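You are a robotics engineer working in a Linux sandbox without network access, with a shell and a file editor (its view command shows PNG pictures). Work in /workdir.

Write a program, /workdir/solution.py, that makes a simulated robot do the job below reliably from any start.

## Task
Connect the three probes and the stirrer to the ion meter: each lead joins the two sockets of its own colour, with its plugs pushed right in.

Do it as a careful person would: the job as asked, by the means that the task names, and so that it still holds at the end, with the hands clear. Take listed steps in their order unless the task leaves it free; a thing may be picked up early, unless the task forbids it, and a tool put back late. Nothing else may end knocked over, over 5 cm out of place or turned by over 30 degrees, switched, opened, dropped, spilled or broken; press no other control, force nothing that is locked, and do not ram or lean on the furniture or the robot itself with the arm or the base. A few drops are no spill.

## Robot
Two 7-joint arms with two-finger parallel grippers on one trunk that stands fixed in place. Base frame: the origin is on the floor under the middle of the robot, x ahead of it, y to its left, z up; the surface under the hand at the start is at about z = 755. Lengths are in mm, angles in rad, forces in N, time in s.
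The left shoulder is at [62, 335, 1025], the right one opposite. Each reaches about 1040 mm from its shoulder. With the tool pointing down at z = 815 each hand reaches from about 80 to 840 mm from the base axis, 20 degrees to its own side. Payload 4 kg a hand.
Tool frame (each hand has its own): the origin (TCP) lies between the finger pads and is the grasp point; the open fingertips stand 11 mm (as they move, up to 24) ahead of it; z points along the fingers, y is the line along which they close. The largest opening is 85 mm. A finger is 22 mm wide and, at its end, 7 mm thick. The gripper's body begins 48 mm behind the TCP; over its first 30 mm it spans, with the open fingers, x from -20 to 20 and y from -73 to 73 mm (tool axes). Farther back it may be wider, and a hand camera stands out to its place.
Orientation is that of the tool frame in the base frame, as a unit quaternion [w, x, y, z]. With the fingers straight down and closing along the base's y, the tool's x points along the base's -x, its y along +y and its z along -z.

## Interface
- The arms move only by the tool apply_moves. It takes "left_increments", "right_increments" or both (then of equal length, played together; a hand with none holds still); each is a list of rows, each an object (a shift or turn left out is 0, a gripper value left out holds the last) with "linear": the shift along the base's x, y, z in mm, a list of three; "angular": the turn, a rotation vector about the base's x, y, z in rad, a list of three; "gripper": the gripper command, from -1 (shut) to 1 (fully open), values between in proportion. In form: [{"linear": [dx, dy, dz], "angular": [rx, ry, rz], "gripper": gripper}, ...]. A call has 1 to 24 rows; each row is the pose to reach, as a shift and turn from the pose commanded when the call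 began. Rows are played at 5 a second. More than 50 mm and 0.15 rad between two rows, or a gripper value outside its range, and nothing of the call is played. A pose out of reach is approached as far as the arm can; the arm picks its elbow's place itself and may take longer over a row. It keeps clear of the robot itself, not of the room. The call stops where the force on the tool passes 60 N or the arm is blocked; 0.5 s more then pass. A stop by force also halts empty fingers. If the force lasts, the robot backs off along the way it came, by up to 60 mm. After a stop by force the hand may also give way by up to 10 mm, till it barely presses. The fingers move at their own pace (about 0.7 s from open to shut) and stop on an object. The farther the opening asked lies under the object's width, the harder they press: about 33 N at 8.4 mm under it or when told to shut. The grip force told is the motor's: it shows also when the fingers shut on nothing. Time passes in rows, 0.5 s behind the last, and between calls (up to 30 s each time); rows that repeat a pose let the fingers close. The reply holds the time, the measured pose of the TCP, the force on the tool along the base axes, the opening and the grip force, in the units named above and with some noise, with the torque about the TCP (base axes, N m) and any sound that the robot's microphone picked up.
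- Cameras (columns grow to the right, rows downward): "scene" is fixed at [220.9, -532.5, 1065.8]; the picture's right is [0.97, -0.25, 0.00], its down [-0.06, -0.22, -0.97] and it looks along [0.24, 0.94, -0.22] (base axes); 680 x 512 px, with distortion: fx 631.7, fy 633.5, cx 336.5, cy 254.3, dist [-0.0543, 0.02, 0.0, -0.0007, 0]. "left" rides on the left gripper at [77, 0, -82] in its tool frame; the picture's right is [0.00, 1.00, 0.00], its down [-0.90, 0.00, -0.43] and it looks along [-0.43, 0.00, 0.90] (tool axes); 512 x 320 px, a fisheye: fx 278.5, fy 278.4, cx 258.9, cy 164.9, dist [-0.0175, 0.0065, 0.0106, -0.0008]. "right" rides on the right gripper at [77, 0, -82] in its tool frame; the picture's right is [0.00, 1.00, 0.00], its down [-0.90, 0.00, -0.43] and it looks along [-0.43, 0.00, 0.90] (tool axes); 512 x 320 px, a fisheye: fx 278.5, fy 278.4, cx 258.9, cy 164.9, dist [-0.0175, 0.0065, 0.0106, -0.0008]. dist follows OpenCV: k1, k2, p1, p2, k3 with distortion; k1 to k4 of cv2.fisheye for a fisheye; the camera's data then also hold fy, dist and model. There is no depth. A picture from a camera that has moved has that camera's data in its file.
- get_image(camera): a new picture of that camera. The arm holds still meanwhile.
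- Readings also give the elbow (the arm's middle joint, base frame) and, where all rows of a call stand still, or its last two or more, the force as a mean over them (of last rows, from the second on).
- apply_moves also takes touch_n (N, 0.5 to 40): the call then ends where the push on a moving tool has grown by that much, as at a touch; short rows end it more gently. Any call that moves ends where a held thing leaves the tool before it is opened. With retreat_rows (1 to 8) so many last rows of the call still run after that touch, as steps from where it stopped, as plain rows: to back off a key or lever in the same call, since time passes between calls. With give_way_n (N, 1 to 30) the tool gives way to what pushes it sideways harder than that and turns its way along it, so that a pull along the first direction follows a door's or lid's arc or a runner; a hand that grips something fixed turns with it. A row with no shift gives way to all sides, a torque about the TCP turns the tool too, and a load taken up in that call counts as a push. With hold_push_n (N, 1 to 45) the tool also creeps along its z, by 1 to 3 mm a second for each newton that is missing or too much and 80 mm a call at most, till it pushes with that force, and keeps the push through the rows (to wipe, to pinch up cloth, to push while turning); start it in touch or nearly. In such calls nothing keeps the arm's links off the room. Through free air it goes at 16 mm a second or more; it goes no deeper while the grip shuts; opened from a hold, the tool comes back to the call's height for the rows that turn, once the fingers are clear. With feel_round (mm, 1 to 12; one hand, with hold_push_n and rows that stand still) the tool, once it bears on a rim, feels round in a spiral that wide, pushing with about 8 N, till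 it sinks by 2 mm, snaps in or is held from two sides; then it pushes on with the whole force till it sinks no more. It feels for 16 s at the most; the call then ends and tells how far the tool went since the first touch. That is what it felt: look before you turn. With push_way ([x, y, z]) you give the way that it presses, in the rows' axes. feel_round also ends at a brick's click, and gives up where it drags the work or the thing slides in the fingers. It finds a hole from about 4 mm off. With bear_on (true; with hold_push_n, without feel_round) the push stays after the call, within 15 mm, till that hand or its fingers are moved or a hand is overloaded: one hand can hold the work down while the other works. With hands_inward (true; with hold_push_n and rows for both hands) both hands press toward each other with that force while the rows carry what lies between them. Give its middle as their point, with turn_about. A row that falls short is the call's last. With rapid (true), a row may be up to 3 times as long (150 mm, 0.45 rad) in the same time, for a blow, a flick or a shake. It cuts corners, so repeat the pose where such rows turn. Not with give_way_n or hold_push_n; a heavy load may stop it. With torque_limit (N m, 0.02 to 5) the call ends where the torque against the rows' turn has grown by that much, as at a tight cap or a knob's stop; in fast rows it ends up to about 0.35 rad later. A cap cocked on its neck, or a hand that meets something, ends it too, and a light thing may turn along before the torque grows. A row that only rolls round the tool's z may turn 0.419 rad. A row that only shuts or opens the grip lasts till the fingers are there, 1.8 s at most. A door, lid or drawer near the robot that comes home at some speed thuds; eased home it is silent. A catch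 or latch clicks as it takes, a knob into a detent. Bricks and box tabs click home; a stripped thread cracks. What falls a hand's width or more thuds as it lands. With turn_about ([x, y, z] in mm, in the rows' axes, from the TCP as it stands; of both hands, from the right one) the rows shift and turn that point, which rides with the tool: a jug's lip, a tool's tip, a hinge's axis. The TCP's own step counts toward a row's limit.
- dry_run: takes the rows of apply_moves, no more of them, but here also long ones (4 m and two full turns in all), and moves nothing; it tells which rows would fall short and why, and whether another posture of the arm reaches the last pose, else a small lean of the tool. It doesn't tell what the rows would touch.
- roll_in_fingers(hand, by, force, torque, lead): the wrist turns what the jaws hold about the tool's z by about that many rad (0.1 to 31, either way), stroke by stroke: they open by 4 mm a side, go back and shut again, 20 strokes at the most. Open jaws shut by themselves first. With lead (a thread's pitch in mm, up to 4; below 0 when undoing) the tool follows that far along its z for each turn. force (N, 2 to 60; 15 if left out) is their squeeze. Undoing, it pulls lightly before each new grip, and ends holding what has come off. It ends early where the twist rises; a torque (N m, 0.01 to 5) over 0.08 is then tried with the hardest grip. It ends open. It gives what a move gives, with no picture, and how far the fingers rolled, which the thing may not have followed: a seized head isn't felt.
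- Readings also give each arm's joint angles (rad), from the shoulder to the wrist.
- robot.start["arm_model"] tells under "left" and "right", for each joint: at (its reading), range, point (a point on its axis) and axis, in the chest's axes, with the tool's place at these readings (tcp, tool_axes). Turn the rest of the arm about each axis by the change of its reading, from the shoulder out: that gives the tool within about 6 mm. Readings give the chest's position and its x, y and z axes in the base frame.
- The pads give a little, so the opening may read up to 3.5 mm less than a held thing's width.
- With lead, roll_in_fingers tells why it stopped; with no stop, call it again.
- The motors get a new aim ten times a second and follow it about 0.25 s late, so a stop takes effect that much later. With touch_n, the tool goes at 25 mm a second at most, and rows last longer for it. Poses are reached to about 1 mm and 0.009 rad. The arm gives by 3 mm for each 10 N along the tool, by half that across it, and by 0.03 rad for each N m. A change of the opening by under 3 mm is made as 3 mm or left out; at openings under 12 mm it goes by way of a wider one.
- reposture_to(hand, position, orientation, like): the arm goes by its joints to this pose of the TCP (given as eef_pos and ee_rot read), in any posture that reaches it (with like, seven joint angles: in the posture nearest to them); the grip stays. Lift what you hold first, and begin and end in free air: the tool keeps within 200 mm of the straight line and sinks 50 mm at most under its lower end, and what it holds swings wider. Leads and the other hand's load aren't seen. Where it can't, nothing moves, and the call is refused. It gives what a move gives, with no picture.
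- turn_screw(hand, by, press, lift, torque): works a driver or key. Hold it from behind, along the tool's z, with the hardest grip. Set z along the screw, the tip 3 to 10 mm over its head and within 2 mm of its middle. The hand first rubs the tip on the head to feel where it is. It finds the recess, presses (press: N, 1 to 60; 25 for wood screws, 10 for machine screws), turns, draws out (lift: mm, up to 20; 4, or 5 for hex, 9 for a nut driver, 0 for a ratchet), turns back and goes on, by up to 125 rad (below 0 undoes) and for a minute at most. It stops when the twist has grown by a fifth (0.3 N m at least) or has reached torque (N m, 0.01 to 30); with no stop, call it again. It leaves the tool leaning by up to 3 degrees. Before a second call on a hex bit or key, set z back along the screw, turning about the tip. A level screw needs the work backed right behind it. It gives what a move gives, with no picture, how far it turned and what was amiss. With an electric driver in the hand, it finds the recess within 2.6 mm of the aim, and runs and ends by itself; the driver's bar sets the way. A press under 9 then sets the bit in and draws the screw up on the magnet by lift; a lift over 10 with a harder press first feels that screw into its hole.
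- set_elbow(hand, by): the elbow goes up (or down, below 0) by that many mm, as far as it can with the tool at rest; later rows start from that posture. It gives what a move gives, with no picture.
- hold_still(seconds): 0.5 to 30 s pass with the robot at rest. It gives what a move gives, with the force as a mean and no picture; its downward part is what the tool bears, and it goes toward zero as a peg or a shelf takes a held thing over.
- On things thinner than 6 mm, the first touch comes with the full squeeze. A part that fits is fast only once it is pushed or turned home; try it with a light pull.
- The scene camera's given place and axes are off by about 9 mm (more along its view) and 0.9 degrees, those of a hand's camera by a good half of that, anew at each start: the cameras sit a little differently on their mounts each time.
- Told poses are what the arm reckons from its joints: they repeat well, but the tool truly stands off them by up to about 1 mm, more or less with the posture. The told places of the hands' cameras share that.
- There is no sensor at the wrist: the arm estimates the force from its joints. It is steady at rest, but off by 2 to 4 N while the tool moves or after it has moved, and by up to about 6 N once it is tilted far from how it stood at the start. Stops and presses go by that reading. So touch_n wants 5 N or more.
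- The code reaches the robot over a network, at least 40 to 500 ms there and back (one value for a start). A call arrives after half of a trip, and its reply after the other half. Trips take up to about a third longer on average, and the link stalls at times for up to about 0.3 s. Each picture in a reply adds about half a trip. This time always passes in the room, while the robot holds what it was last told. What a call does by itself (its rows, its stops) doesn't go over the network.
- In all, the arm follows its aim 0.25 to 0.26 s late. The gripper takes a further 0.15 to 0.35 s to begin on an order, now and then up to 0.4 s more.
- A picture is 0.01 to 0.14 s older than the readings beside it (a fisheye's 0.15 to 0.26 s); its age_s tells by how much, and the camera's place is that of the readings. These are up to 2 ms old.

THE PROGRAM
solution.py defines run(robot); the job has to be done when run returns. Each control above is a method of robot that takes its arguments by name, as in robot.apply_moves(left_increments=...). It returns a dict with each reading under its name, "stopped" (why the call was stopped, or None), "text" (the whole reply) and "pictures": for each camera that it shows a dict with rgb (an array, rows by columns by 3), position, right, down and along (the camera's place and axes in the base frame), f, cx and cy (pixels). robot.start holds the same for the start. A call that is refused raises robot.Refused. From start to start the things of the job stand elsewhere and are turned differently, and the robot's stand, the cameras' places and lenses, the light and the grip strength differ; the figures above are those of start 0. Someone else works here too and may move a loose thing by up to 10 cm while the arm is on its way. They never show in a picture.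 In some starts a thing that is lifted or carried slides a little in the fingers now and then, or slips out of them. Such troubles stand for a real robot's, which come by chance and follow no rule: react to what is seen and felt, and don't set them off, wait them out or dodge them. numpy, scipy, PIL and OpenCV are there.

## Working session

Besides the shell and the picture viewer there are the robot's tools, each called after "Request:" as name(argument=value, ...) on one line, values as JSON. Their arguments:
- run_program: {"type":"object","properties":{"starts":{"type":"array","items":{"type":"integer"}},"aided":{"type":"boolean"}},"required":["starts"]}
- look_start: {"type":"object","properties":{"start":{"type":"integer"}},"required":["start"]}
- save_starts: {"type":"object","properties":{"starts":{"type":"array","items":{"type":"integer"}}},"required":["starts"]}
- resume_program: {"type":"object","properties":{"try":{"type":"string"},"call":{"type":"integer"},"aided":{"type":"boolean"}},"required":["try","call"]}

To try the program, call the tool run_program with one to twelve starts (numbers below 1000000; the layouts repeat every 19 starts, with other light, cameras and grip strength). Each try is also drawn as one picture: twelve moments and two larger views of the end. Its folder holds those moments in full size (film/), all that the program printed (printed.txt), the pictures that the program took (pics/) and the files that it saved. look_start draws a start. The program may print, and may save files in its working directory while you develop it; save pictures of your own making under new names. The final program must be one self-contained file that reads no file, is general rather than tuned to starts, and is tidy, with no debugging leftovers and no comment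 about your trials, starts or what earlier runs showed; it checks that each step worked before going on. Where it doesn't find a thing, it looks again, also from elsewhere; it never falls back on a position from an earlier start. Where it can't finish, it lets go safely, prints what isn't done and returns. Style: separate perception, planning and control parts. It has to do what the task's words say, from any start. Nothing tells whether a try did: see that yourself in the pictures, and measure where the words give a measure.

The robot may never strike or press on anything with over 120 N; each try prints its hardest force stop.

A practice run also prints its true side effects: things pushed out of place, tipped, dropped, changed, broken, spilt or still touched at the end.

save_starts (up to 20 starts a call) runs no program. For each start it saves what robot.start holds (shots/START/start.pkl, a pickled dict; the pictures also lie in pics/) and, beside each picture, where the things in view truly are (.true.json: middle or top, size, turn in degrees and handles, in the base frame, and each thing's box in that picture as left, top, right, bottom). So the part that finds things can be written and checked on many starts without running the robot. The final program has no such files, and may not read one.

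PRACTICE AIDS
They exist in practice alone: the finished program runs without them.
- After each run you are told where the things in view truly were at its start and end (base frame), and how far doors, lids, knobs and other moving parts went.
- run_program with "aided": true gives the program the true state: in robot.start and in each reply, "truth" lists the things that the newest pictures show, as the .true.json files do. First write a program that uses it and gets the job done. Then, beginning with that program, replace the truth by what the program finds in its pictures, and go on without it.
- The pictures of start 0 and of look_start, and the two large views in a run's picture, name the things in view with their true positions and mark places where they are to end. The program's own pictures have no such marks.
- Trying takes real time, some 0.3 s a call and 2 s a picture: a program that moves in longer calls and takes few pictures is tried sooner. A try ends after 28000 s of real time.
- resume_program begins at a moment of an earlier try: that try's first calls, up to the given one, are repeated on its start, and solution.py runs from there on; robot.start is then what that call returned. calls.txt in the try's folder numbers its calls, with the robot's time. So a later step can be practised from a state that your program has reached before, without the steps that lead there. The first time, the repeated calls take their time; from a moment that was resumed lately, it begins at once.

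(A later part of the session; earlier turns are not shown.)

```bash
cd /workdir && tail -n +420 src/1_perception.py && cat src/2_planning.py
```

```text
    chroma, value = (view.sample(layer, strip).mean(axis=1) for layer in (view.chroma(colour), view.layer("value")))
    coloured = ramp(chroma / (value + 0.08), 0.1, 0.3)
    sleeve, barrel, pin = (np.ones(int(length / step)) for length in (7, BARREL_LENGTH + 1.5, 6))
    match = np.correlate(coloured, np.r_[-sleeve, barrel, -pin]) / len(barrel)
    best = np.flatnonzero(match > match.max() - 0.006)
    return along[len(sleeve) + len(barrel)] + best.mean() * step if match.max() > 0.6 else None


def barrel_shift(view, colour, face, axis):
    """How far aside of the given line the front of a barrel shows, or None if its outline is unclear."""
    step = 0.25
    across = unit(np.cross(face - view.place, axis))
    along, side = np.arange(-4.5, -1.2, step), np.arange(-10, 10 + step / 2, step)
    band = np.median(view.sample(view.chroma(colour), face + along[:, None, None] * axis + side[:, None] * across), axis=0)
    covered = np.clip(band / (np.median(band[np.abs(side) < 6]) + 1e-3) * 4 - 0.6, 0, 1)
    return covered @ side / covered.sum() * across if 11 < covered.sum() * step < 17.5 else None
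# ======================================================================
# Planning
# ======================================================================

def attitude(yaw, tilt=0.0, toward=None):
    """The tool's axes when its x heads at yaw and its fingers then lean toward a heading."""
    x = heading(yaw)
    hinge = np.cross(heading(yaw if toward is None else toward), UP)
    return turn(hinge * tilt) @ np.column_stack([x, np.cross(-UP, x), -UP])


def shifted(pose, shift):
    return pose[0] + shift, pose[1]


def straight_path(start, end, step):
    """Poses from one (place, axes) to another."""
    shift, rotation = end[0] - start[0], turn_between(start[1], end[1])
    count = int(np.clip(np.ceil(max(np.linalg.norm(shift) / step, np.linalg.norm(rotation) / 0.11)), 1, 21))
    return [(start[0] + shift * t, turn(rotation * t) @ start[1]) for t in np.linspace(0, 1, count + 1)[1:]]


def viewing_pose(target, distance, toward, slant, roll, depth):
    """The tool pose whose camera sees the target along a line of sight.

    The line heads toward a bearing and slants from the vertical. With no roll about it the camera
    is on the far side of the hand. Depth is the angle from the tool's z to the line of sight.
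    """
    sight = heading(toward) * np.sin(slant) - UP * np.cos(slant)
    axes = turn(-sight * roll) @ attitude(toward, slant + depth)
    return target - sight * distance - axes @ CAMERA_AT, axes


class Kinematics:
    """The arm's model: where the tool is in a posture, and which postures reach a pose."""

    TRAVEL_WEIGHTS = np.array([0.6, 1.0, 0.6, 1.0, 0.8, 1.2, 0.3])
    JOINT_GIVE = np.array([1.1e-6] * 4 + [0.65e-6] * 3)  # rad per N mm
    TOOL_GIVE = 0.23  # mm per N
    HARDEST_PUSH = 42.0
    LONGEST_LEAD = 32.0

    def __init__(self, start, side):
        model = start["arm_model"][side]
        chest_axes, chest = np.array(start["chest axes"]).T, np.array(start["chest position"])
        self.at, self.range = np.array(model["at"]), np.array(model["range"])
        self.points = np.array(model["point"]) @ chest_axes.T + chest
        self.spins = np.array([unit(chest_axes @ axis) for axis in model["axis"]])
        self.tool = chest_axes @ model["tcp"] + chest, chest_axes @ np.array(model["tool_axes"]).T
        (tip, self.upright_axes), points, spins = self.forward(np.zeros(7))
        self.signs = np.sign(spins[:, 1] + spins[:, 2])
        self.shoulder = np.r_[points[0, :2], points[1, 2]]
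        self.upper, self.fore, self.hand = np.diff([*points[1::2, 2], tip[2]])

    def forward(self, posture):
        """The tool's pose, and a point and the axis of each joint."""
        axes, shift, points, spins = np.eye(3), np.zeros(3), [], []
        for point, spin, angle in zip(self.points, self.spins, posture - self.at):
            points.append(axes @ point + shift)
            spins.append(axes @ spin)
            axes = axes @ turn(spin * angle)
            shift = points[-1] - axes @ point
        return (axes @ self.tool[0] + shift, axes @ self.tool[1]), np.array(points), np.array(spins)

    def give(self, posture, force):
        """How far the aim has to lie ahead of a blocked tool for it to push with that force."""
        (place, _), points, spins = self.forward(posture)
        slopes = np.cross(spins, place - points)
        return slopes.T @ (slopes @ force * self.JOINT_GIVE) + force * self.TOOL_GIVE

    def twist(self, posture, force, point):
        """How far the aim has to be turned for the tool to stay as it is while it pushes at a point."""
        _, points, spins = self.forward(posture)
        return 1.4 * spins.T @ (np.cross(spins, point - points) @ force * self.JOINT_GIVE)

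    def strongest(self, posture, way):
        """The hardest push along a way: an arm whose aim lies too far ahead of its tool stops as blocked."""
        return min(self.HARDEST_PUSH, self.LONGEST_LEAD / np.linalg.norm(self.give(posture, way)))

    def body(self, posture):
        """Balls (x, y, z, radius) that fill the arm and its hand."""
        pose, points, _ = self.forward(posture)
        links = np.vstack([np.linspace(points[1], points[3], 8), np.linspace(points[3], points[5], 8)])
        return np.vstack([np.c_[links, np.full(len(links), 52.0)], hand_balls(pose)])

    def span(self, pose):
        return pose[0] - pose[1][:, 2] * self.hand - self.shoulder

    def reaches(self, pose):
        return 256 < np.linalg.norm(self.span(pose)) < self.upper + self.fore - 15

    def can_take(self, *poses):
        return all(len(self.postures(pose)[0]) for pose in poses)

    def postures(self, pose):
        """Postures with a raised elbow that reach the pose, and how awkward each is."""
        span = self.span(pose)
        length = np.linalg.norm(span)
        bend = np.arccos(np.clip((length**2 - self.upper**2 - self.fore**2) / (2 * self.upper * self.fore), -1, 1))
        rise = np.arctan2(self.fore * np.sin(bend), self.upper + self.fore * np.cos(bend))
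        found, costs = [], []
        for swivel in np.linspace(-0.48, 0.48, 8) if self.reaches(pose) else ():
            hinge = turn(unit(span) * swivel) @ unit(np.cross(UP, span))
            along = turn(-hinge * rise) @ unit(span)
            if abs(self.shoulder[1] + along[1] * self.upper) > 470:
                continue
            upper = np.column_stack([np.cross(hinge, along), hinge, along])
            wrist = (upper @ turn([0, bend, 0])).T @ pose[1] @ self.upright_axes.T
            for first in self.spherical(upper):
                for last in self.spherical(wrist):
                    posture = np.r_[first, bend, last] * self.signs
                    room = np.delete(self.range[:, 1] - np.abs(posture), 3)
                    if room.min() > 0.2:
                        found.append(posture)
                        costs.append(4 * swivel**2 + 3 * np.sum(np.maximum(0.8 - room, 0)) + 0.3 * abs(posture[0]))
        return np.array(found), np.array(costs)

    @staticmethod
    def spherical(axes):
        """The two sets of angles of a roll, bend, roll joint that give these axes."""
        for sign in (1, -1):
            yield (np.arctan2(sign * axes[1, 2], sign * axes[0, 2]), sign * np.arccos(np.clip(axes[2, 2], -1, 1)),
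                   np.arctan2(sign * axes[2, 1], -sign * axes[2, 0]))

    def refine(self, posture, pose):
        for _ in range(8):
            (place, axes), points, spins = self.forward(posture)
            slopes = np.vstack([np.cross(spins, place - points).T / 300, spins.T])
            error = np.r_[(pose[0] - place) / 300, turn_between(axes, pose[1])]
            change = slopes.T @ np.linalg.solve(slopes @ slopes.T + 1e-3 * np.eye(6), error)
            posture = posture + change * min(1.0, 0.15 / (np.abs(change).max() + 1e-9))
        return posture

    def choose(self, posture, poses, room, other_arm):
        """The posture for the first pose that makes the way through all poses easiest, or None."""
        ahead, ahead_costs = None, None
        for pose in reversed(poses):
            found, costs = self.postures(pose)
            if not len(found):
                return None
            if ahead is not None:
                costs = costs + np.min(2 * self.travel(found[:, None], ahead[None]) + ahead_costs, axis=1)
            ahead, ahead_costs = found, costs
        crowding = np.array([max(110 - room.elbow_room(self.body(goal), other_arm), 0) / 15 for goal in ahead])
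        return self.refine(ahead[np.argmin(ahead_costs + crowding + self.travel(ahead, posture))], poses[0])

    def way(self, start, end, straight, detour, stride):
        """Postures from one to another, or None if they leave the joints' range.

        The TCP keeps to the straight line or to the joints' own arc, and swings out by the detour.
        """
        first, last = self.forward(start)[0][0], self.forward(end)[0][0]
        length = np.linalg.norm(last - first) + 2 * np.linalg.norm(detour)
        count = int(np.ceil(max(self.travel(start, end) / 0.6, length / stride, 1 + np.any(detour))))
        postures = [start]
        for t in np.linspace(0, 1, count + 1)[1:-1]:
            posture = start + (end - start) * t
            place, axes = self.forward(posture)[0]
            place = (first + (last - first) * t if straight else place) + np.sin(np.pi * t) ** 0.5 * np.array(detour)
            span = self.span((place, axes))
            place = place + unit(span) * max(262 - np.linalg.norm(span), 0)
            postures.append(self.refine(posture, (place, axes)))
            if np.any(np.abs(postures[-1] - self.range.mean(axis=1)) > np.ptp(self.range, axis=1) / 2 - 0.02):
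                return None
        return postures + [end]

    def travel(self, start, end):
        return np.linalg.norm((end - start) * self.TRAVEL_WEIGHTS, axis=-1)


def hand_outline():
    """Points on the hand and its wrist in the tool frame, with the fingers 22 mm apart."""
    def box(low, high):
        ticks = [np.linspace(a, b, int((b - a) / 12) + 2) for a, b in zip(low, high)]
        return np.stack(np.meshgrid(*ticks), axis=-1).reshape(-1, 3)

    points = [box((-11, -19, -12), (11, 19, 24)), box((38, -22, -118), (99, 22, -84)),
              box((46, -45, -167), (81, 45, -146)), box((-56, -22, -122), (-25, 22, -85))]
    for z in range(-88, -12, 8):
        half_x, half_y = np.interp(z, (-25, -12), (20, 11)), np.interp(z, (-58, -12), (68, 24))
        points.append(box((-half_x, -half_y, z), (half_x, half_y, z)))
    for z in range(-350, -95, 18):
        points.append([heading(a) * (40 if z > -150 else 48) + UP * z for a in rad(np.arange(0, 360, 30))])
    return np.unique(np.vstack(points), axis=0)


HAND = hand_outline()
HAND_BALLS = np.array([(0, 0, 5, 24), (0, 32, -62, 38), (0, -32, -62, 38), (72, 0, -100, 34), (60, 0, -155, 46),
                       *((0, 0, z, 48) for z in range(-110, -351, -40))], float)


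def hand_balls(pose):
    return np.c_[pose[0] + HAND_BALLS[:, :3] @ pose[1].T, HAND_BALLS[:, 3]]


def gap_between(balls, others):
    distances = np.linalg.norm(balls[:, None, :3] - others[None, :, :3], axis=2)
    return float(np.min(distances - balls[:, None, 3] - others[None, :, 3]))


class Room:
    """What is known of the things on the bench, and how near a hand comes to them."""

    def __init__(self):
        self.meter, self.stand, self.neighbour = ion_meter(), probe_stand(), chromatograph()
        self.front, self.left = 0.0, 600.0

    @property
    def instruments(self):
        return [thing for thing in (self.meter, self.stand, self.neighbour) if thing.pose is not None]

    def distances(self, points):
        """How far each point is from the instruments and from the wall on the left."""
        nearest = self.left - points[:, 1]
        for instrument in self.instruments:
            own = instrument.to_own(points)
            for low, high in instrument.all_boxes(stub=BARREL_LENGTH + SLEEVE_LENGTH + 15):
                outside = np.maximum(low - own, own - high)
                distance = np.linalg.norm(np.maximum(outside, 0), axis=1) + np.minimum(outside.max(axis=1), 0)
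                nearest = np.minimum(nearest, distance)
        return nearest

    def clearance(self, pose, opening=22.0):
        spread = np.where(HAND[:, 2] > -50, np.sign(HAND[:, 1]) * (opening - 22) / 2, 0)
        return self.distances(pose[0] + (HAND + np.outer(spread, [0, 1, 0])) @ pose[1].T).min()

    def elbow_room(self, body, other_arm):
        """How far an arm keeps from the other arm, and its links from the things on the bench."""
        links = body[:-len(HAND_BALLS)]
        return min(gap_between(body, other_arm), np.min(self.distances(links[:, :3]) - links[:, 3]) + 20)

    def anchor(self, colour):
        """Where a lead's cord leaves the plug that is already in, or None."""
        for instrument in (self.meter, self.stand):
            if colour in instrument.plugged:
                socket = instrument.socket(colour)
                return socket.place - socket.inward * (BARREL_LENGTH + SLEEVE_LENGTH)
        return None


DETOURS = [(0, 0, 0), (0, 0, 50), (-50, 0, 50), (0, 0, 110), (-70, 0, 110), (0, -70, 70), (0, 70, 70),
           (60, 0, 90), (0, 0, 190), (-90, 0, 190)]


def safe_ways(kinematics, room, start, end, other_arm, anchor=None):
    """The ways between two postures that keep the hand clear and a held cord slack, best first."""
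    ends = [kinematics.forward(posture)[0] for posture in (start, end)]
    elbows = np.array([kinematics.forward(posture)[1][3] for posture in (start, end)])
    low_elbow, wide_elbow = min(1230.0, elbows[:, 2].min() - 40), max(520.0, np.abs(elbows[:, 1]).max() + 20)
    apart = min(50.0, *(room.elbow_room(kinematics.body(posture), other_arm) - 8 for posture in (start, end)))
    margin = min(25.0, *(room.clearance(pose) - 3 for pose in ends))
    floor = min(BENCH_Z + 110, *(pose[0][2] - 12 for pose in ends))
    tether = np.inf if anchor is None else max(CORD_LENGTH - 50, *(np.linalg.norm(p - anchor) + 5 for p, _ in ends))

    checks = (0.2, 0.4, 0.6, 0.8, 0.99) if anchor is None else (0.5, 0.99)

    def fine(posture):
        pose, points, _ = kinematics.forward(posture)
        return (pose[0][2] > floor and room.clearance(pose) > margin and pose[0][0] > 180
                and points[3, 2] > low_elbow and abs(points[3, 1]) < wide_elbow
                and room.elbow_room(kinematics.body(posture), other_arm) > apart
                and (anchor is None or np.linalg.norm(pose[0] - anchor) < tether))

    for detour in DETOURS:
        for straight in (True, False):
            way = kinematics.way(start, end, straight, detour, 170 if anchor is None else 55)
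            if way and all(fine(a + (b - a) * t) for a, b in zip(way, way[1:]) for t in checks):
                yield way[1:]


FINGER_CORNER = np.array([-11.0, 0.0, 24.0])
GRIP_TILT = rad(25)


class Hold:
    """How a plug that was taken from the bench sits in the tool frame, its pin to the camera's side.

    Fingertips that keep a rise above the bench pass over other cords, but hold a plug only well enough to move it.
    """

    def __init__(self, tilt=GRIP_TILT, rise=0.0):
        self.tilt, self.square = tilt, not rise
        self.axis = np.array([np.cos(tilt), 0.0, np.sin(tilt)])
        self.top = np.array([np.sin(tilt), 0.0, -np.cos(tilt)])
        back = np.interp(tilt, rad([0, 12]), [24, 16]) if rise else BARREL_LENGTH + 0.8 - GRIP_HEIGHT * np.tan(tilt)
        self.face = FINGER_CORNER + self.axis * back + self.top * (GRIP_HEIGHT - rise)

    @property
    def tip(self):
        return self.face + self.axis * PIN_LENGTH

    @property
    def fit(self):
        """Whether the fingers hold enough of the barrel to push it home, and stay behind its face."""
        back = (self.face - FINGER_CORNER) @ self.axis
        return self.square and 22 * np.cos(self.tilt) + 1.5 < back < min(31, 18.5 + GRIP_HEIGHT / np.tan(self.tilt))

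    def pose(self, face, axes):
        """The tool pose that puts the barrel's face at that place."""
        return face - axes @ self.face, axes

    def lying(self, face, yaw):
        return self.pose(face, attitude(yaw, self.tilt))

    def before(self, socket, axes, gap, shift=0.0):
        """The tool pose with the pin's tip that far in front of a socket."""
        return self.pose(socket.place - socket.inward * (PIN_LENGTH + gap) + shift, axes)


STAGING_GAPS = (55, 45, 35)


def insertion_attitudes(kinematics, room, instrument, colour, hold):
    """The tool's axes at a socket for each turn about the socket's axis that will do, with costs, best first."""
    socket, facing = instrument.socket(colour), instrument.pose[2]
    if socket.upright:
        toward = np.clip(rad(-25), facing - rad(25), facing)
        liked = attitude(toward + np.pi, np.pi / 2 - hold.tilt, toward)
    else:
        liked = attitude(facing, hold.tilt)
    found = []
    for roll in range(-56, 57, 7):
        axes = turn(socket.inward * rad(roll)) @ liked
        poses = [hold.before(socket, axes, gap) for gap in (STAGING_GAPS[-1], 0, -PIN_LENGTH)]
        spans = [np.linalg.norm(kinematics.span(pose)) for pose in poses]
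        if kinematics.can_take(*poses) and min(room.clearance(pose) for pose in poses) > 0.5:
            found.append((abs(roll) / 10 + max(max(spans) - 670, 0) / 15 + max(272 - min(spans), 0) / 8, axes))
    return sorted(found, key=lambda choice: choice[0])


def lookout_pose(kinematics, instrument, hold):
    """A pose that keeps a held plug above an instrument's height and shows the instrument past it."""
    height = max(high[2] for _, high in instrument.all_boxes(stub=BARREL_LENGTH))
    for tilt, back, side in ((42, 70, 0), (42, 70, -50), (34, 50, 0), (25, 25, 0), (15, 0, 0), (45, 90, -90)):
        face = instrument.to_room((-back, side, height + 45))
        pose = hold.pose(face, attitude(instrument.pose[2] - np.arctan(side / 130), rad(tilt)))
        if kinematics.can_take(pose):
            return pose
    return None


def brace_pose(kinematics, room, instrument, colour, posture, other_arm):
    """Where the shut fingers of the free hand can bear on an instrument's top, and its cost; or (None, inf)."""
    choices = []
    for spot, tilt, swing, roll in product(instrument.bare_spots, range(20, 61, 10), range(-75, 76, 15), (0, 90, -90)):
        contact = instrument.to_room(spot)
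        toward = bearing(contact - kinematics.shoulder) + rad(swing)
        axes = attitude(toward + rad(roll), rad(tilt), toward)
        pose = contact - axes @ (FINGER_CORNER if roll == 0 else (0, -np.sign(roll) * 7, FINGER_CORNER[2])), axes
        span = np.linalg.norm(kinematics.span(pose))
        if 280 < span < 712:
            cost = abs(spot[1] - instrument.sockets[colour].place[1]) / 14 + tilt / 30 + abs(roll) / 15
            cost += max(span - 670, 0) / 20
            choices.append((cost + max(80 - gap_between(hand_balls(pose), other_arm), 0) / 10, cost, pose))
    best, lowest = None, np.inf
    for least, cost, pose in sorted(choices, key=lambda choice: choice[0]):
        if least < lowest and room.clearance(shifted(pose, UP * 15), opening=0) > 11:
            goal = kinematics.choose(posture, [pose, shifted(pose, UP * 40)], room, other_arm)
            gap = -np.inf if goal is None else room.elbow_room(kinematics.body(goal), other_arm)
            cost += max(80 - gap, 0) / 10
            if gap > 35 and cost < lowest:
                best, lowest = pose, cost
    return best, lowest


def plan_insertion(arm, room, instrument, colour, hold):
    """The tool's axes at a socket, and where the other hand is to brace the instrument. Either may be None."""
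    socket, helper = instrument.socket(colour), arm.other
    best, lowest = (None, None), np.inf
    for cost, axes in insertion_attitudes(arm.kinematics, room, instrument, colour, hold):
        if socket.upright:
            return axes, None
        if cost + 1.5 < lowest:
            poses = [hold.before(socket, axes, gap) for gap in (STAGING_GAPS[-1], -PIN_LENGTH)]
            posture = arm.kinematics.choose(arm.posture, poses, room, helper.body)
            busy = np.vstack([arm.kinematics.body(arm.kinematics.refine(posture, pose)) for pose in poses])
            brace, extra = brace_pose(helper.kinematics, room, instrument, colour, helper.posture, busy)
            if cost + min(extra, 30) < lowest:
                best, lowest = (axes, brace), cost + min(extra, 30)
    return best


class Grasp:
    """A way to take a plug or a piece of cord. The fingers may meet it askew, and then turn it as they shut."""

    def __init__(self, plug, tilt, skew, offset=0.0, rise=0.0, cost=0.0):
        self.plug, self.tilt, self.skew, self.offset, self.rise = plug, tilt, skew, offset, rise
        self.cost = cost + 6 * abs(skew) + 0.1 * abs(offset) + (6 + 4 * tilt if rise else 6 * abs(tilt - GRIP_TILT))
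        self.opening = 22.0 + 36 * abs(np.tan(skew))
        self.yaw = plug.yaw + skew
        self.hold = Hold(tilt, rise)
        centre = plug.place + np.cross(UP, heading(self.yaw)) * offset
        self.pose = self.hold.lying(centre + heading(self.yaw) * BARREL_LENGTH / 2, self.yaw)

    def crowding(self, points):
        """How many square millimetres of other leads the fingertips would land on or sweep."""
        points = points - (self.pose[0] + self.pose[1] @ FINGER_CORNER)
        along, across, height = points @ heading(self.yaw), points @ self.pose[1][:, 1], points[:, 2]
        slope = np.tan(self.tilt)
        under = (height > 0.5) & (-along - 1 < height * slope) & ((along - 1) * slope < height) & (along < 23)
        return int(np.sum(under & (np.abs(across) < self.opening / 2 + 7)))


def plug_grasps(plug):
    stances = [(rad(tilt), 0.0) for tilt in (25, 38, 50, 12)] + [(rad(tilt), CORD_THICKNESS) for tilt in (0, 12, 25)]
    return [Grasp(plug, tilt, skew, offset, rise) for tilt, rise in stances
            for skew in rad([0, 10, -10, 20, -20, 32, -32, 44, -44]) for offset in (0.0, 2.5, -2.5)]


def cord_grasps(cord, spared):
    """Ways to pinch a cord, the better the nearer to its loose end, but not within a length that is spared."""
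    for back in np.arange(spared, cord.along.max() - 70, 12.0):
        index = np.argmin(np.abs(cord.along.max() - back - cord.along) - 4 * cord.seen_twice)
        place, yaw, agreement = cord.piece(index)
        cost = (back - spared) / 15 + 8 * ramp(-agreement, -0.3, 0)
        for side, tilt, skew in product((0, np.pi), rad([25, 5, 45]), rad([0, 25, -25])):
            yield Grasp(Plug(cord.colour, place, yaw + side), tilt, skew, cost=cost)


def choose_grasp(kinematics, room, grasps, other_leads):
    """The best of some grasps and its cost, or (None, inf)."""
    best, lowest = None, np.inf
    for grasp in grasps:
        above = shifted(grasp.pose, UP * 50)
        if grasp.cost < lowest and grasp.pose[0][0] > room.front and kinematics.reaches(grasp.pose):
            cost = grasp.cost + min(grasp.crowding(other_leads) / 2, 30)
            clear = min(room.clearance(pose, grasp.opening) for pose in (grasp.pose, above)) if cost < lowest else 0
            cost += max(12 - clear, 0) * 0.8
            if clear > 5 and cost < lowest and kinematics.can_take(grasp.pose, above):
                best, lowest = grasp, cost
    return best, lowest


def drag_pose(kinematics, room, grasp, cord, other_leads):
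    """The pose above the bench to which a pinched cord is drawn for its plug to trail into the open; or None."""
    pinch, lift = grasp.plug.place, UP * (45 + 0.3 * cord.hidden)
    slack = cord.along[cord.nearest(pinch)]
    trailing = cord.along.max() + cord.hidden - slack
    choices = []
    for place in pinch + level_grid((-240, -240), (241, 241), 0, 20.0).reshape(-1, 3):
        if place[0] > room.front + 25 and (cord.anchor is None or np.linalg.norm(place + lift - cord.anchor) < slack):
            trail = cord.end - place
            rest = place + unit(trail) * min(trailing, np.linalg.norm(trail))
            cost = 0.1 * np.linalg.norm(place - pinch) + 2 * max(trailing + 40 - np.linalg.norm(trail), 0)
            cost += 4 * max(25 - room.clearance(Hold().lying(rest, bearing(trail))), 0)
            cost += 3 * max(room.front + 50 - rest[0], 0)
            cost += 3 * (25 - np.linalg.norm(other_leads - rest, axis=1).min(initial=25))
            cost += 0.2 * np.sum(cdist(other_leads[::10], np.linspace(pinch, place, 8)).min(axis=1) < 35)
            swing = turn(UP * np.clip(np.arcsin(np.cross(unit(cord.end - pinch), unit(trail))[2]), -0.8, 0.8))
            choices.append((cost, (place + swing @ (grasp.pose[0] - pinch), swing @ grasp.pose[1])))
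    for _, pose in sorted(choices, key=lambda choice: choice[0]):
        path = straight_path(shifted(grasp.pose, lift), shifted(pose, lift), 25)
        if room.clearance(pose) > 10 and all(room.clearance(step) > 4 for step in path) and kinematics.can_take(pose, *path):
            return path[-1]
    return None


def urgency(instrument, plug):
    """How much a plug ought to go first, since other plugs in the instrument will get in the hand's way."""
    stubs = [instrument.socket(c) for c in instrument.sockets if c != plug.colour and c not in instrument.plugged]
    nearest = min((np.linalg.norm(s.place - s.inward * 30 - plug.place) for s in stubs), default=np.inf)
    return 25 * ramp(-nearest, -170, -70)


def free_place(carrier, taker, room, hold, plug, other_leads, least_shift):
    """A pose for one arm to lay a held plug down near where it lay, where an arm takes it easily; or None."""
    anchor = room.anchor(plug.colour)
    shifts = level_grid((-180, -180), (181, 181), 0, 15.0).reshape(-1, 3)
    shifts = shifts[np.linalg.norm(shifts, axis=1) >= least_shift]
    places = [(np.linalg.norm(shift) + 0.5 * max(shift @ heading(plug.yaw), 0) + 70 * abs(swing),
               plug.face + shift, plug.yaw + swing) for shift in shifts for swing in rad([0, 30, -30, 60, -60, 90, -90])]
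    best, lowest = None, np.inf
    for cost, face, yaw in sorted(places, key=lambda place: place[0]):
        if cost > lowest:
            break
        tail = face - heading(yaw) * (BARREL_LENGTH + SLEEVE_LENGTH)
        if min(face[0], face[0] - 140 * np.cos(yaw)) < room.front + 20:
            continue
        if anchor is not None and np.linalg.norm(tail - anchor) > CORD_LENGTH - 40:
            continue
        cost += 8 * (25 - np.linalg.norm(other_leads - (face + tail) / 2, axis=1).min(initial=25))
        visits = [(kinematics, held.lying(face + UP * up, yaw))
                  for kinematics, held in ((carrier, hold), (taker, Hold())) for up in (0, 50)]
        if (cost < lowest and all(270 < np.linalg.norm(kinematics.span(pose)) < 700 for kinematics, pose in visits)
                and all(room.clearance(pose) > 22 and kinematics.can_take(pose) for kinematics, pose in visits)):
            best, lowest = visits[0][1], cost
    return best
```

```bash
cd /workdir && cat src/3_control.py
```

```text
# ======================================================================
# Control
# ======================================================================

TAUT_CORD = 11.0

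# Where the pin is tried round a socket's reckoned place: across the fingers, and along them.
SEARCH = [(0, 0), (0, 2.5), (0, -2.5), (2.5, 0), (-2.5, 0), (0, 5), (0, -5)]

# How a plug is pushed until it goes home: lift and swing of its pin in degrees, and the most force.
PUSHES = [(1, 0, 26), (6, 0, 26), (-3, 0, 26), (12, 0, 26), (2, 4, 26), (2, -4, 26), (2, 0, 33), (19, 0, 26)]


class Setback(Exception):
    """A step did not work; the job looks again and goes on."""


class Link:
    """The robot, with its latest readings and the sounds that it has heard."""

    def __init__(self, robot):
        self.robot, self.readings, self.sounds = robot, dict(robot.start), []

    def call(self, control, **arguments):
        """Gives the control's reply, or None if it is refused."""
        try:
            reply = getattr(self.robot, control)(**arguments)
        except self.robot.Refused:
            return None
        self.readings.update(reply)
        self.sounds += [line for line in reply["text"].splitlines() if "heard" in line]
        return reply

    def count(self, sound):
        return sum(line.count(sound) for line in self.sounds)


class Arm:
    """One arm with its gripper and its camera."""

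    def __init__(self, link, side, room):
        self.link, self.side, self.room = link, side, room
        self.kinematics = Kinematics(link.robot.start, side)
        self.mount = np.zeros(6)
        self.calibrated = False
        self.other = None
        first = View(link.robot.start["pictures"][side], self.mount)
        self.tool_in_camera = first.told_axes @ (self.place - first.told_place), first.told_axes @ self.axes

    def reading(self, name):
        return self.link.readings[f"{self.side}_{name}"]

    @property
    def place(self):
        return np.array(self.reading("eef_pos"), float)

    @property
    def axes(self):
        w, x, y, z = self.reading("ee_rot")
        return Rotation.from_quat([x, y, z, w]).as_matrix()

    @property
    def pose(self):
        return self.place, self.axes

    @property
    def posture(self):
        return np.array(self.reading("joint angles"), float)

    @property
    def body(self):
        return self.kinematics.body(self.posture)

    @property
    def force(self):
        return np.array(self.reading("contact_force"), float)

    @property
    def holds_plug(self):
        return 9 < self.reading("opening") < 20

    def play(self, poses, opening=None, **options):
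        """Runs through up to 24 poses, counted from where the tool is. Tells why it stopped, if it did."""
        place, axes = self.pose
        rows = [{"linear": (p - place).tolist(), "angular": turn_between(axes, a).tolist()} for p, a in poses]
        if opening is not None:
            rows[0]["gripper"] = float(np.clip(opening / 42.5 - 1, -1, 1))
        reply = self.link.call("apply_moves", **{f"{self.side}_increments": rows}, **options)
        if reply is None:
            raise Setback(f"a move of the {self.side} hand was refused")
        return reply["stopped"]

    def go(self, pose, opening=None, step=20.0, rest=1, **options):
        """A short move in a straight line."""
        path = straight_path(self.pose, pose, step)
        stopped = self.play(path + path[-1:] * rest, opening, **options)
        if stopped:
            raise Setback(f"the {self.side} hand was stopped: {stopped}")

    def settle(self, pose):
        """Goes to a pose near other things, stopping at a touch, and takes out what error is left."""
        for _ in range(4):
            self.go(pose, touch_n=14)
            if np.linalg.norm(self.place - pose[0]) < 0.6:
                return
        if np.linalg.norm(self.place - pose[0]) > 2.0:
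            raise Setback(f"the {self.side} hand falls short of its aim")

    def touch_down(self, pose, beyond=7.0):
        """Lowers the hand to a pose and beyond, until it touches. Gives how far above the pose it came to rest."""
        self.settle(shifted(pose, UP * 16))
        self.play(straight_path(self.pose, shifted(pose, -UP * beyond), 4.0), touch_n=5)
        return self.place[2] - pose[0][2]

    def let_go(self):
        """Lowers what the fingers hold as far as the way is clear, opens them and rises."""
        path = straight_path(self.pose, shifted(self.pose, UP * (BENCH_Z + 22 - self.place[2])), 10.0)
        path = list(takewhile(lambda pose: self.room.clearance(pose) > 3 and self.kinematics.reaches(pose), path))
        if path:
            self.play(path, touch_n=6)
        self.grip(28)
        self.go(shifted(self.pose, UP * 70), touch_n=15)

    def lean(self, force, axes=None, point=np.zeros(3), shift=0.0):
        """Makes a blocked point of the tool push by that much more, and turns the tool about it to these axes."""
        place, now = self.pose
        axes = now if axes is None else axes
        shift = shift + self.kinematics.give(self.posture, force)
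        twist = self.kinematics.twist(self.posture, force, place + now @ point)
        end = place + (now - axes) @ point + shift, turn(twist) @ axes
        self.play(straight_path(self.pose, end, np.clip(np.linalg.norm(shift) / 1.9, 1, 8)) + [end])

    def bear_down(self, way, idle):
        """Leans on what the tool touches, as hard as the arm can. Tells whether the push holds."""
        for share in (1.0, 0.8):
            force = share * self.kinematics.strongest(self.posture, way)
            self.lean(way * (force + (self.force - idle) @ way))
            if (idle - self.force) @ way > 0.6 * force:
                return True
        return False

    def relax(self, idle):
        """Takes the load off the tool, until it feels the force that it felt in free air."""
        for _ in range(5):
            if np.linalg.norm(self.force - idle) > 4.0:
                self.lean(0.9 * (self.force - idle))

    def grip(self, opening):
        """Sets the fingers and gives the opening that they come to."""
        self.play([self.pose] * 3, opening)
        for _ in range(3):
            before = self.reading("opening")
            self.play([self.pose])
            if abs(self.reading("opening") - before) < 0.4:
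                break
        return self.reading("opening")

    def finds_way(self, pose, onward=(), anchor=None):
        """A long move by the joints, to the posture that suits the poses that are to follow. Tells if it got there."""
        for _ in range(3):
            start = self.posture
            goal = self.kinematics.choose(start, [pose, *onward], self.room, self.other.body)
            if goal is None:
                break
            for way in safe_ways(self.kinematics, self.room, start, goal, self.other.body, anchor):
                poses = [self.kinematics.forward(like)[0] for like in way[:-1]] + [pose]
                if all(self.hop(*step, tethered=anchor is not None) for step in zip(poses, way)):
                    return True
                if self.kinematics.travel(start, self.posture) > 0.05:
                    break
            else:
                break
        return False

    def travel(self, pose, **way):
        if not self.finds_way(pose, **way):
            raise Setback(f"the {self.side} arm finds no way to {np.round(pose[0])}")

    def hop(self, pose, like, tethered=False):
        """One leg of a long move. If it pulls a held lead taut, the arm goes back."""
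        before = self.pose, self.posture
        x, y, z, w = Rotation.from_matrix(pose[1]).as_quat().tolist()
        reply = self.link.call("reposture_to", hand=self.side, position=pose[0].tolist(), orientation=[w, x, y, z],
                               like=like.tolist())
        if reply is not None and reply["stopped"]:
            raise Setback(f"the {self.side} arm was stopped: {reply['stopped']}")
        if tethered and np.linalg.norm(self.force) > TAUT_CORD:
            self.hop(*before)
            raise Setback(f"the lead in the {self.side} hand is caught")
        return np.linalg.norm(self.place - pose[0]) < 5 and np.linalg.norm(turn_between(self.axes, pose[1])) < 0.05

    def look(self, opening=None):
        """Takes a picture at rest, and notes any instrument in it that has been moved."""
        self.play([self.pose] * (1 if opening is None else 4), opening)
        view = View(self.link.call("get_image", camera=self.side)["pictures"][self.side], self.mount)
        for instrument in (self.room.meter, self.room.stand):
            if instrument.pose is not None:
                was = instrument.pose  # D(
                follow_instrument(instrument, view)
                if instrument.pose is not was: D('MOVED', instrument.name, was[:2], instrument.pose[:2], round(np.degrees(instrument.pose[2] - was[2])))
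        return view

    def views_from(self, poses, opening=None):
        """Pictures from those of the poses that the arm gets to."""
        return (self.look(opening) for pose in poses if self.finds_way(pose))

    def pose_in(self, view):
        """Where the tool was when a picture was taken."""
        place, axes = self.tool_in_camera
        return view.told_place + view.told_axes.T @ place, view.told_axes.T @ axes


class Insertion:
    """Puts the plug that an arm holds before a socket into it."""

    def __init__(self, arm, socket, hold, axes):
        self.arm, self.socket, self.hold, self.axes = arm, socket, hold, axes
        self.side, self.top = axes[:, 1], axes @ hold.top
        self.snaps = arm.link.count("snap")
        self.idle, self.line = arm.force, None

    @property
    def tip(self):
        return self.arm.place + self.arm.axes @ self.hold.tip

    @property
    def depth(self):
        return (self.tip - self.socket.place) @ self.socket.inward

    @property
    def snapped(self):
        return self.arm.link.count("snap") > self.snaps

    def push(self, force, axes):
        """Brings the push to that force. The hand yields sideways, but not where the plug could tip over in it."""
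        load, inward = self.arm.force - self.idle, self.socket.inward
        aside = load @ self.side - np.clip(load @ self.side, -2, 2)
        drift = 0.0 if self.line is None else (self.tip - self.line) @ self.top
        self.arm.lean(inward * (force + load @ inward) + self.side * 0.7 * aside, axes, self.hold.tip, -self.top * drift)
        self.trace = getattr(self, 'trace', []) + ['%.1f@%.0f' % (self.depth, (self.idle - self.arm.force) @ inward)]  # D(

    def note(self, *what):  # D(
        B = np.array([self.socket.inward, self.side, self.top])  # D(
        D('   ', *what, *self.trace, 'tip', (B @ (self.tip - self.socket.place))[1:], 'F', (B @ (self.arm.force - self.idle))[1:], TH(self.colour, self.arm, self.hold)); self.trace = []

    def feel(self):
        """Tries the pin round the socket's place. Tells whether it has sunk in."""
        for aside, over in SEARCH:
            shift = self.side * aside + self.top * over
            self.arm.settle(self.hold.before(self.socket, self.axes, 3, shift))
            self.idle, self.line = self.arm.force, None
            self.arm.go(self.hold.before(self.socket, self.axes, -3, shift), step=2)
            self.push(6, self.axes)
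            self.line, touched = self.tip, self.depth
            for force in (10, 14):
                if not self.snapped:
                    self.push(force, self.axes)
            self.note('feel', aside, over)  # D(
            if self.snapped or self.depth > min(touched + 0.4, 2.9):
                return True
            self.arm.relax(self.idle)
            self.arm.go(shifted(self.arm.pose, -self.socket.inward * 8))
        return False

    def drive_home(self):
        """Pushes harder and harder until the plug snaps in. One that jams is eased, turned and pushed again."""
        arm, hold = self.arm, self.hold
        strongest = arm.kinematics.strongest(arm.posture, self.socket.inward)
        force = 14
        for number, (lift, swing, most) in enumerate(PUSHES):
            axes = self.axes @ turn(np.cross(hold.axis, hold.top) * rad(lift) + hold.top * rad(swing))
            pose, most = hold.before(self.socket, axes, -5), min(most, strongest)
            if number and (arm.room.clearance(pose) < 0 or not arm.kinematics.can_take(pose)):
                continue
            for force in (*np.arange(force + 4, most - 1, 4.0), most, most):
                snapped = self.snapped
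                self.push(force, axes)
                if snapped or not -1 < self.depth < 15:
                    self.note('SNAP' if self.snapped else 'LOST', lift, swing)  # D(
                    return
            if self.snapped:
                self.note('SNAP', lift, swing)  # D(
                return
            self.note('JAM', lift, swing)  # D(
            self.push(7, axes)
            force = 3
        hold.square = False

    def run(self):
        """Tells whether the plug has snapped in. If it has not, the hand has drawn back with it."""
        if self.feel():
            self.drive_home()
            self.arm.relax(self.idle)
        if not self.snapped:
            self.arm.go(self.hold.before(self.socket, self.arm.axes, 25), step=5)
        return self.snapped
```

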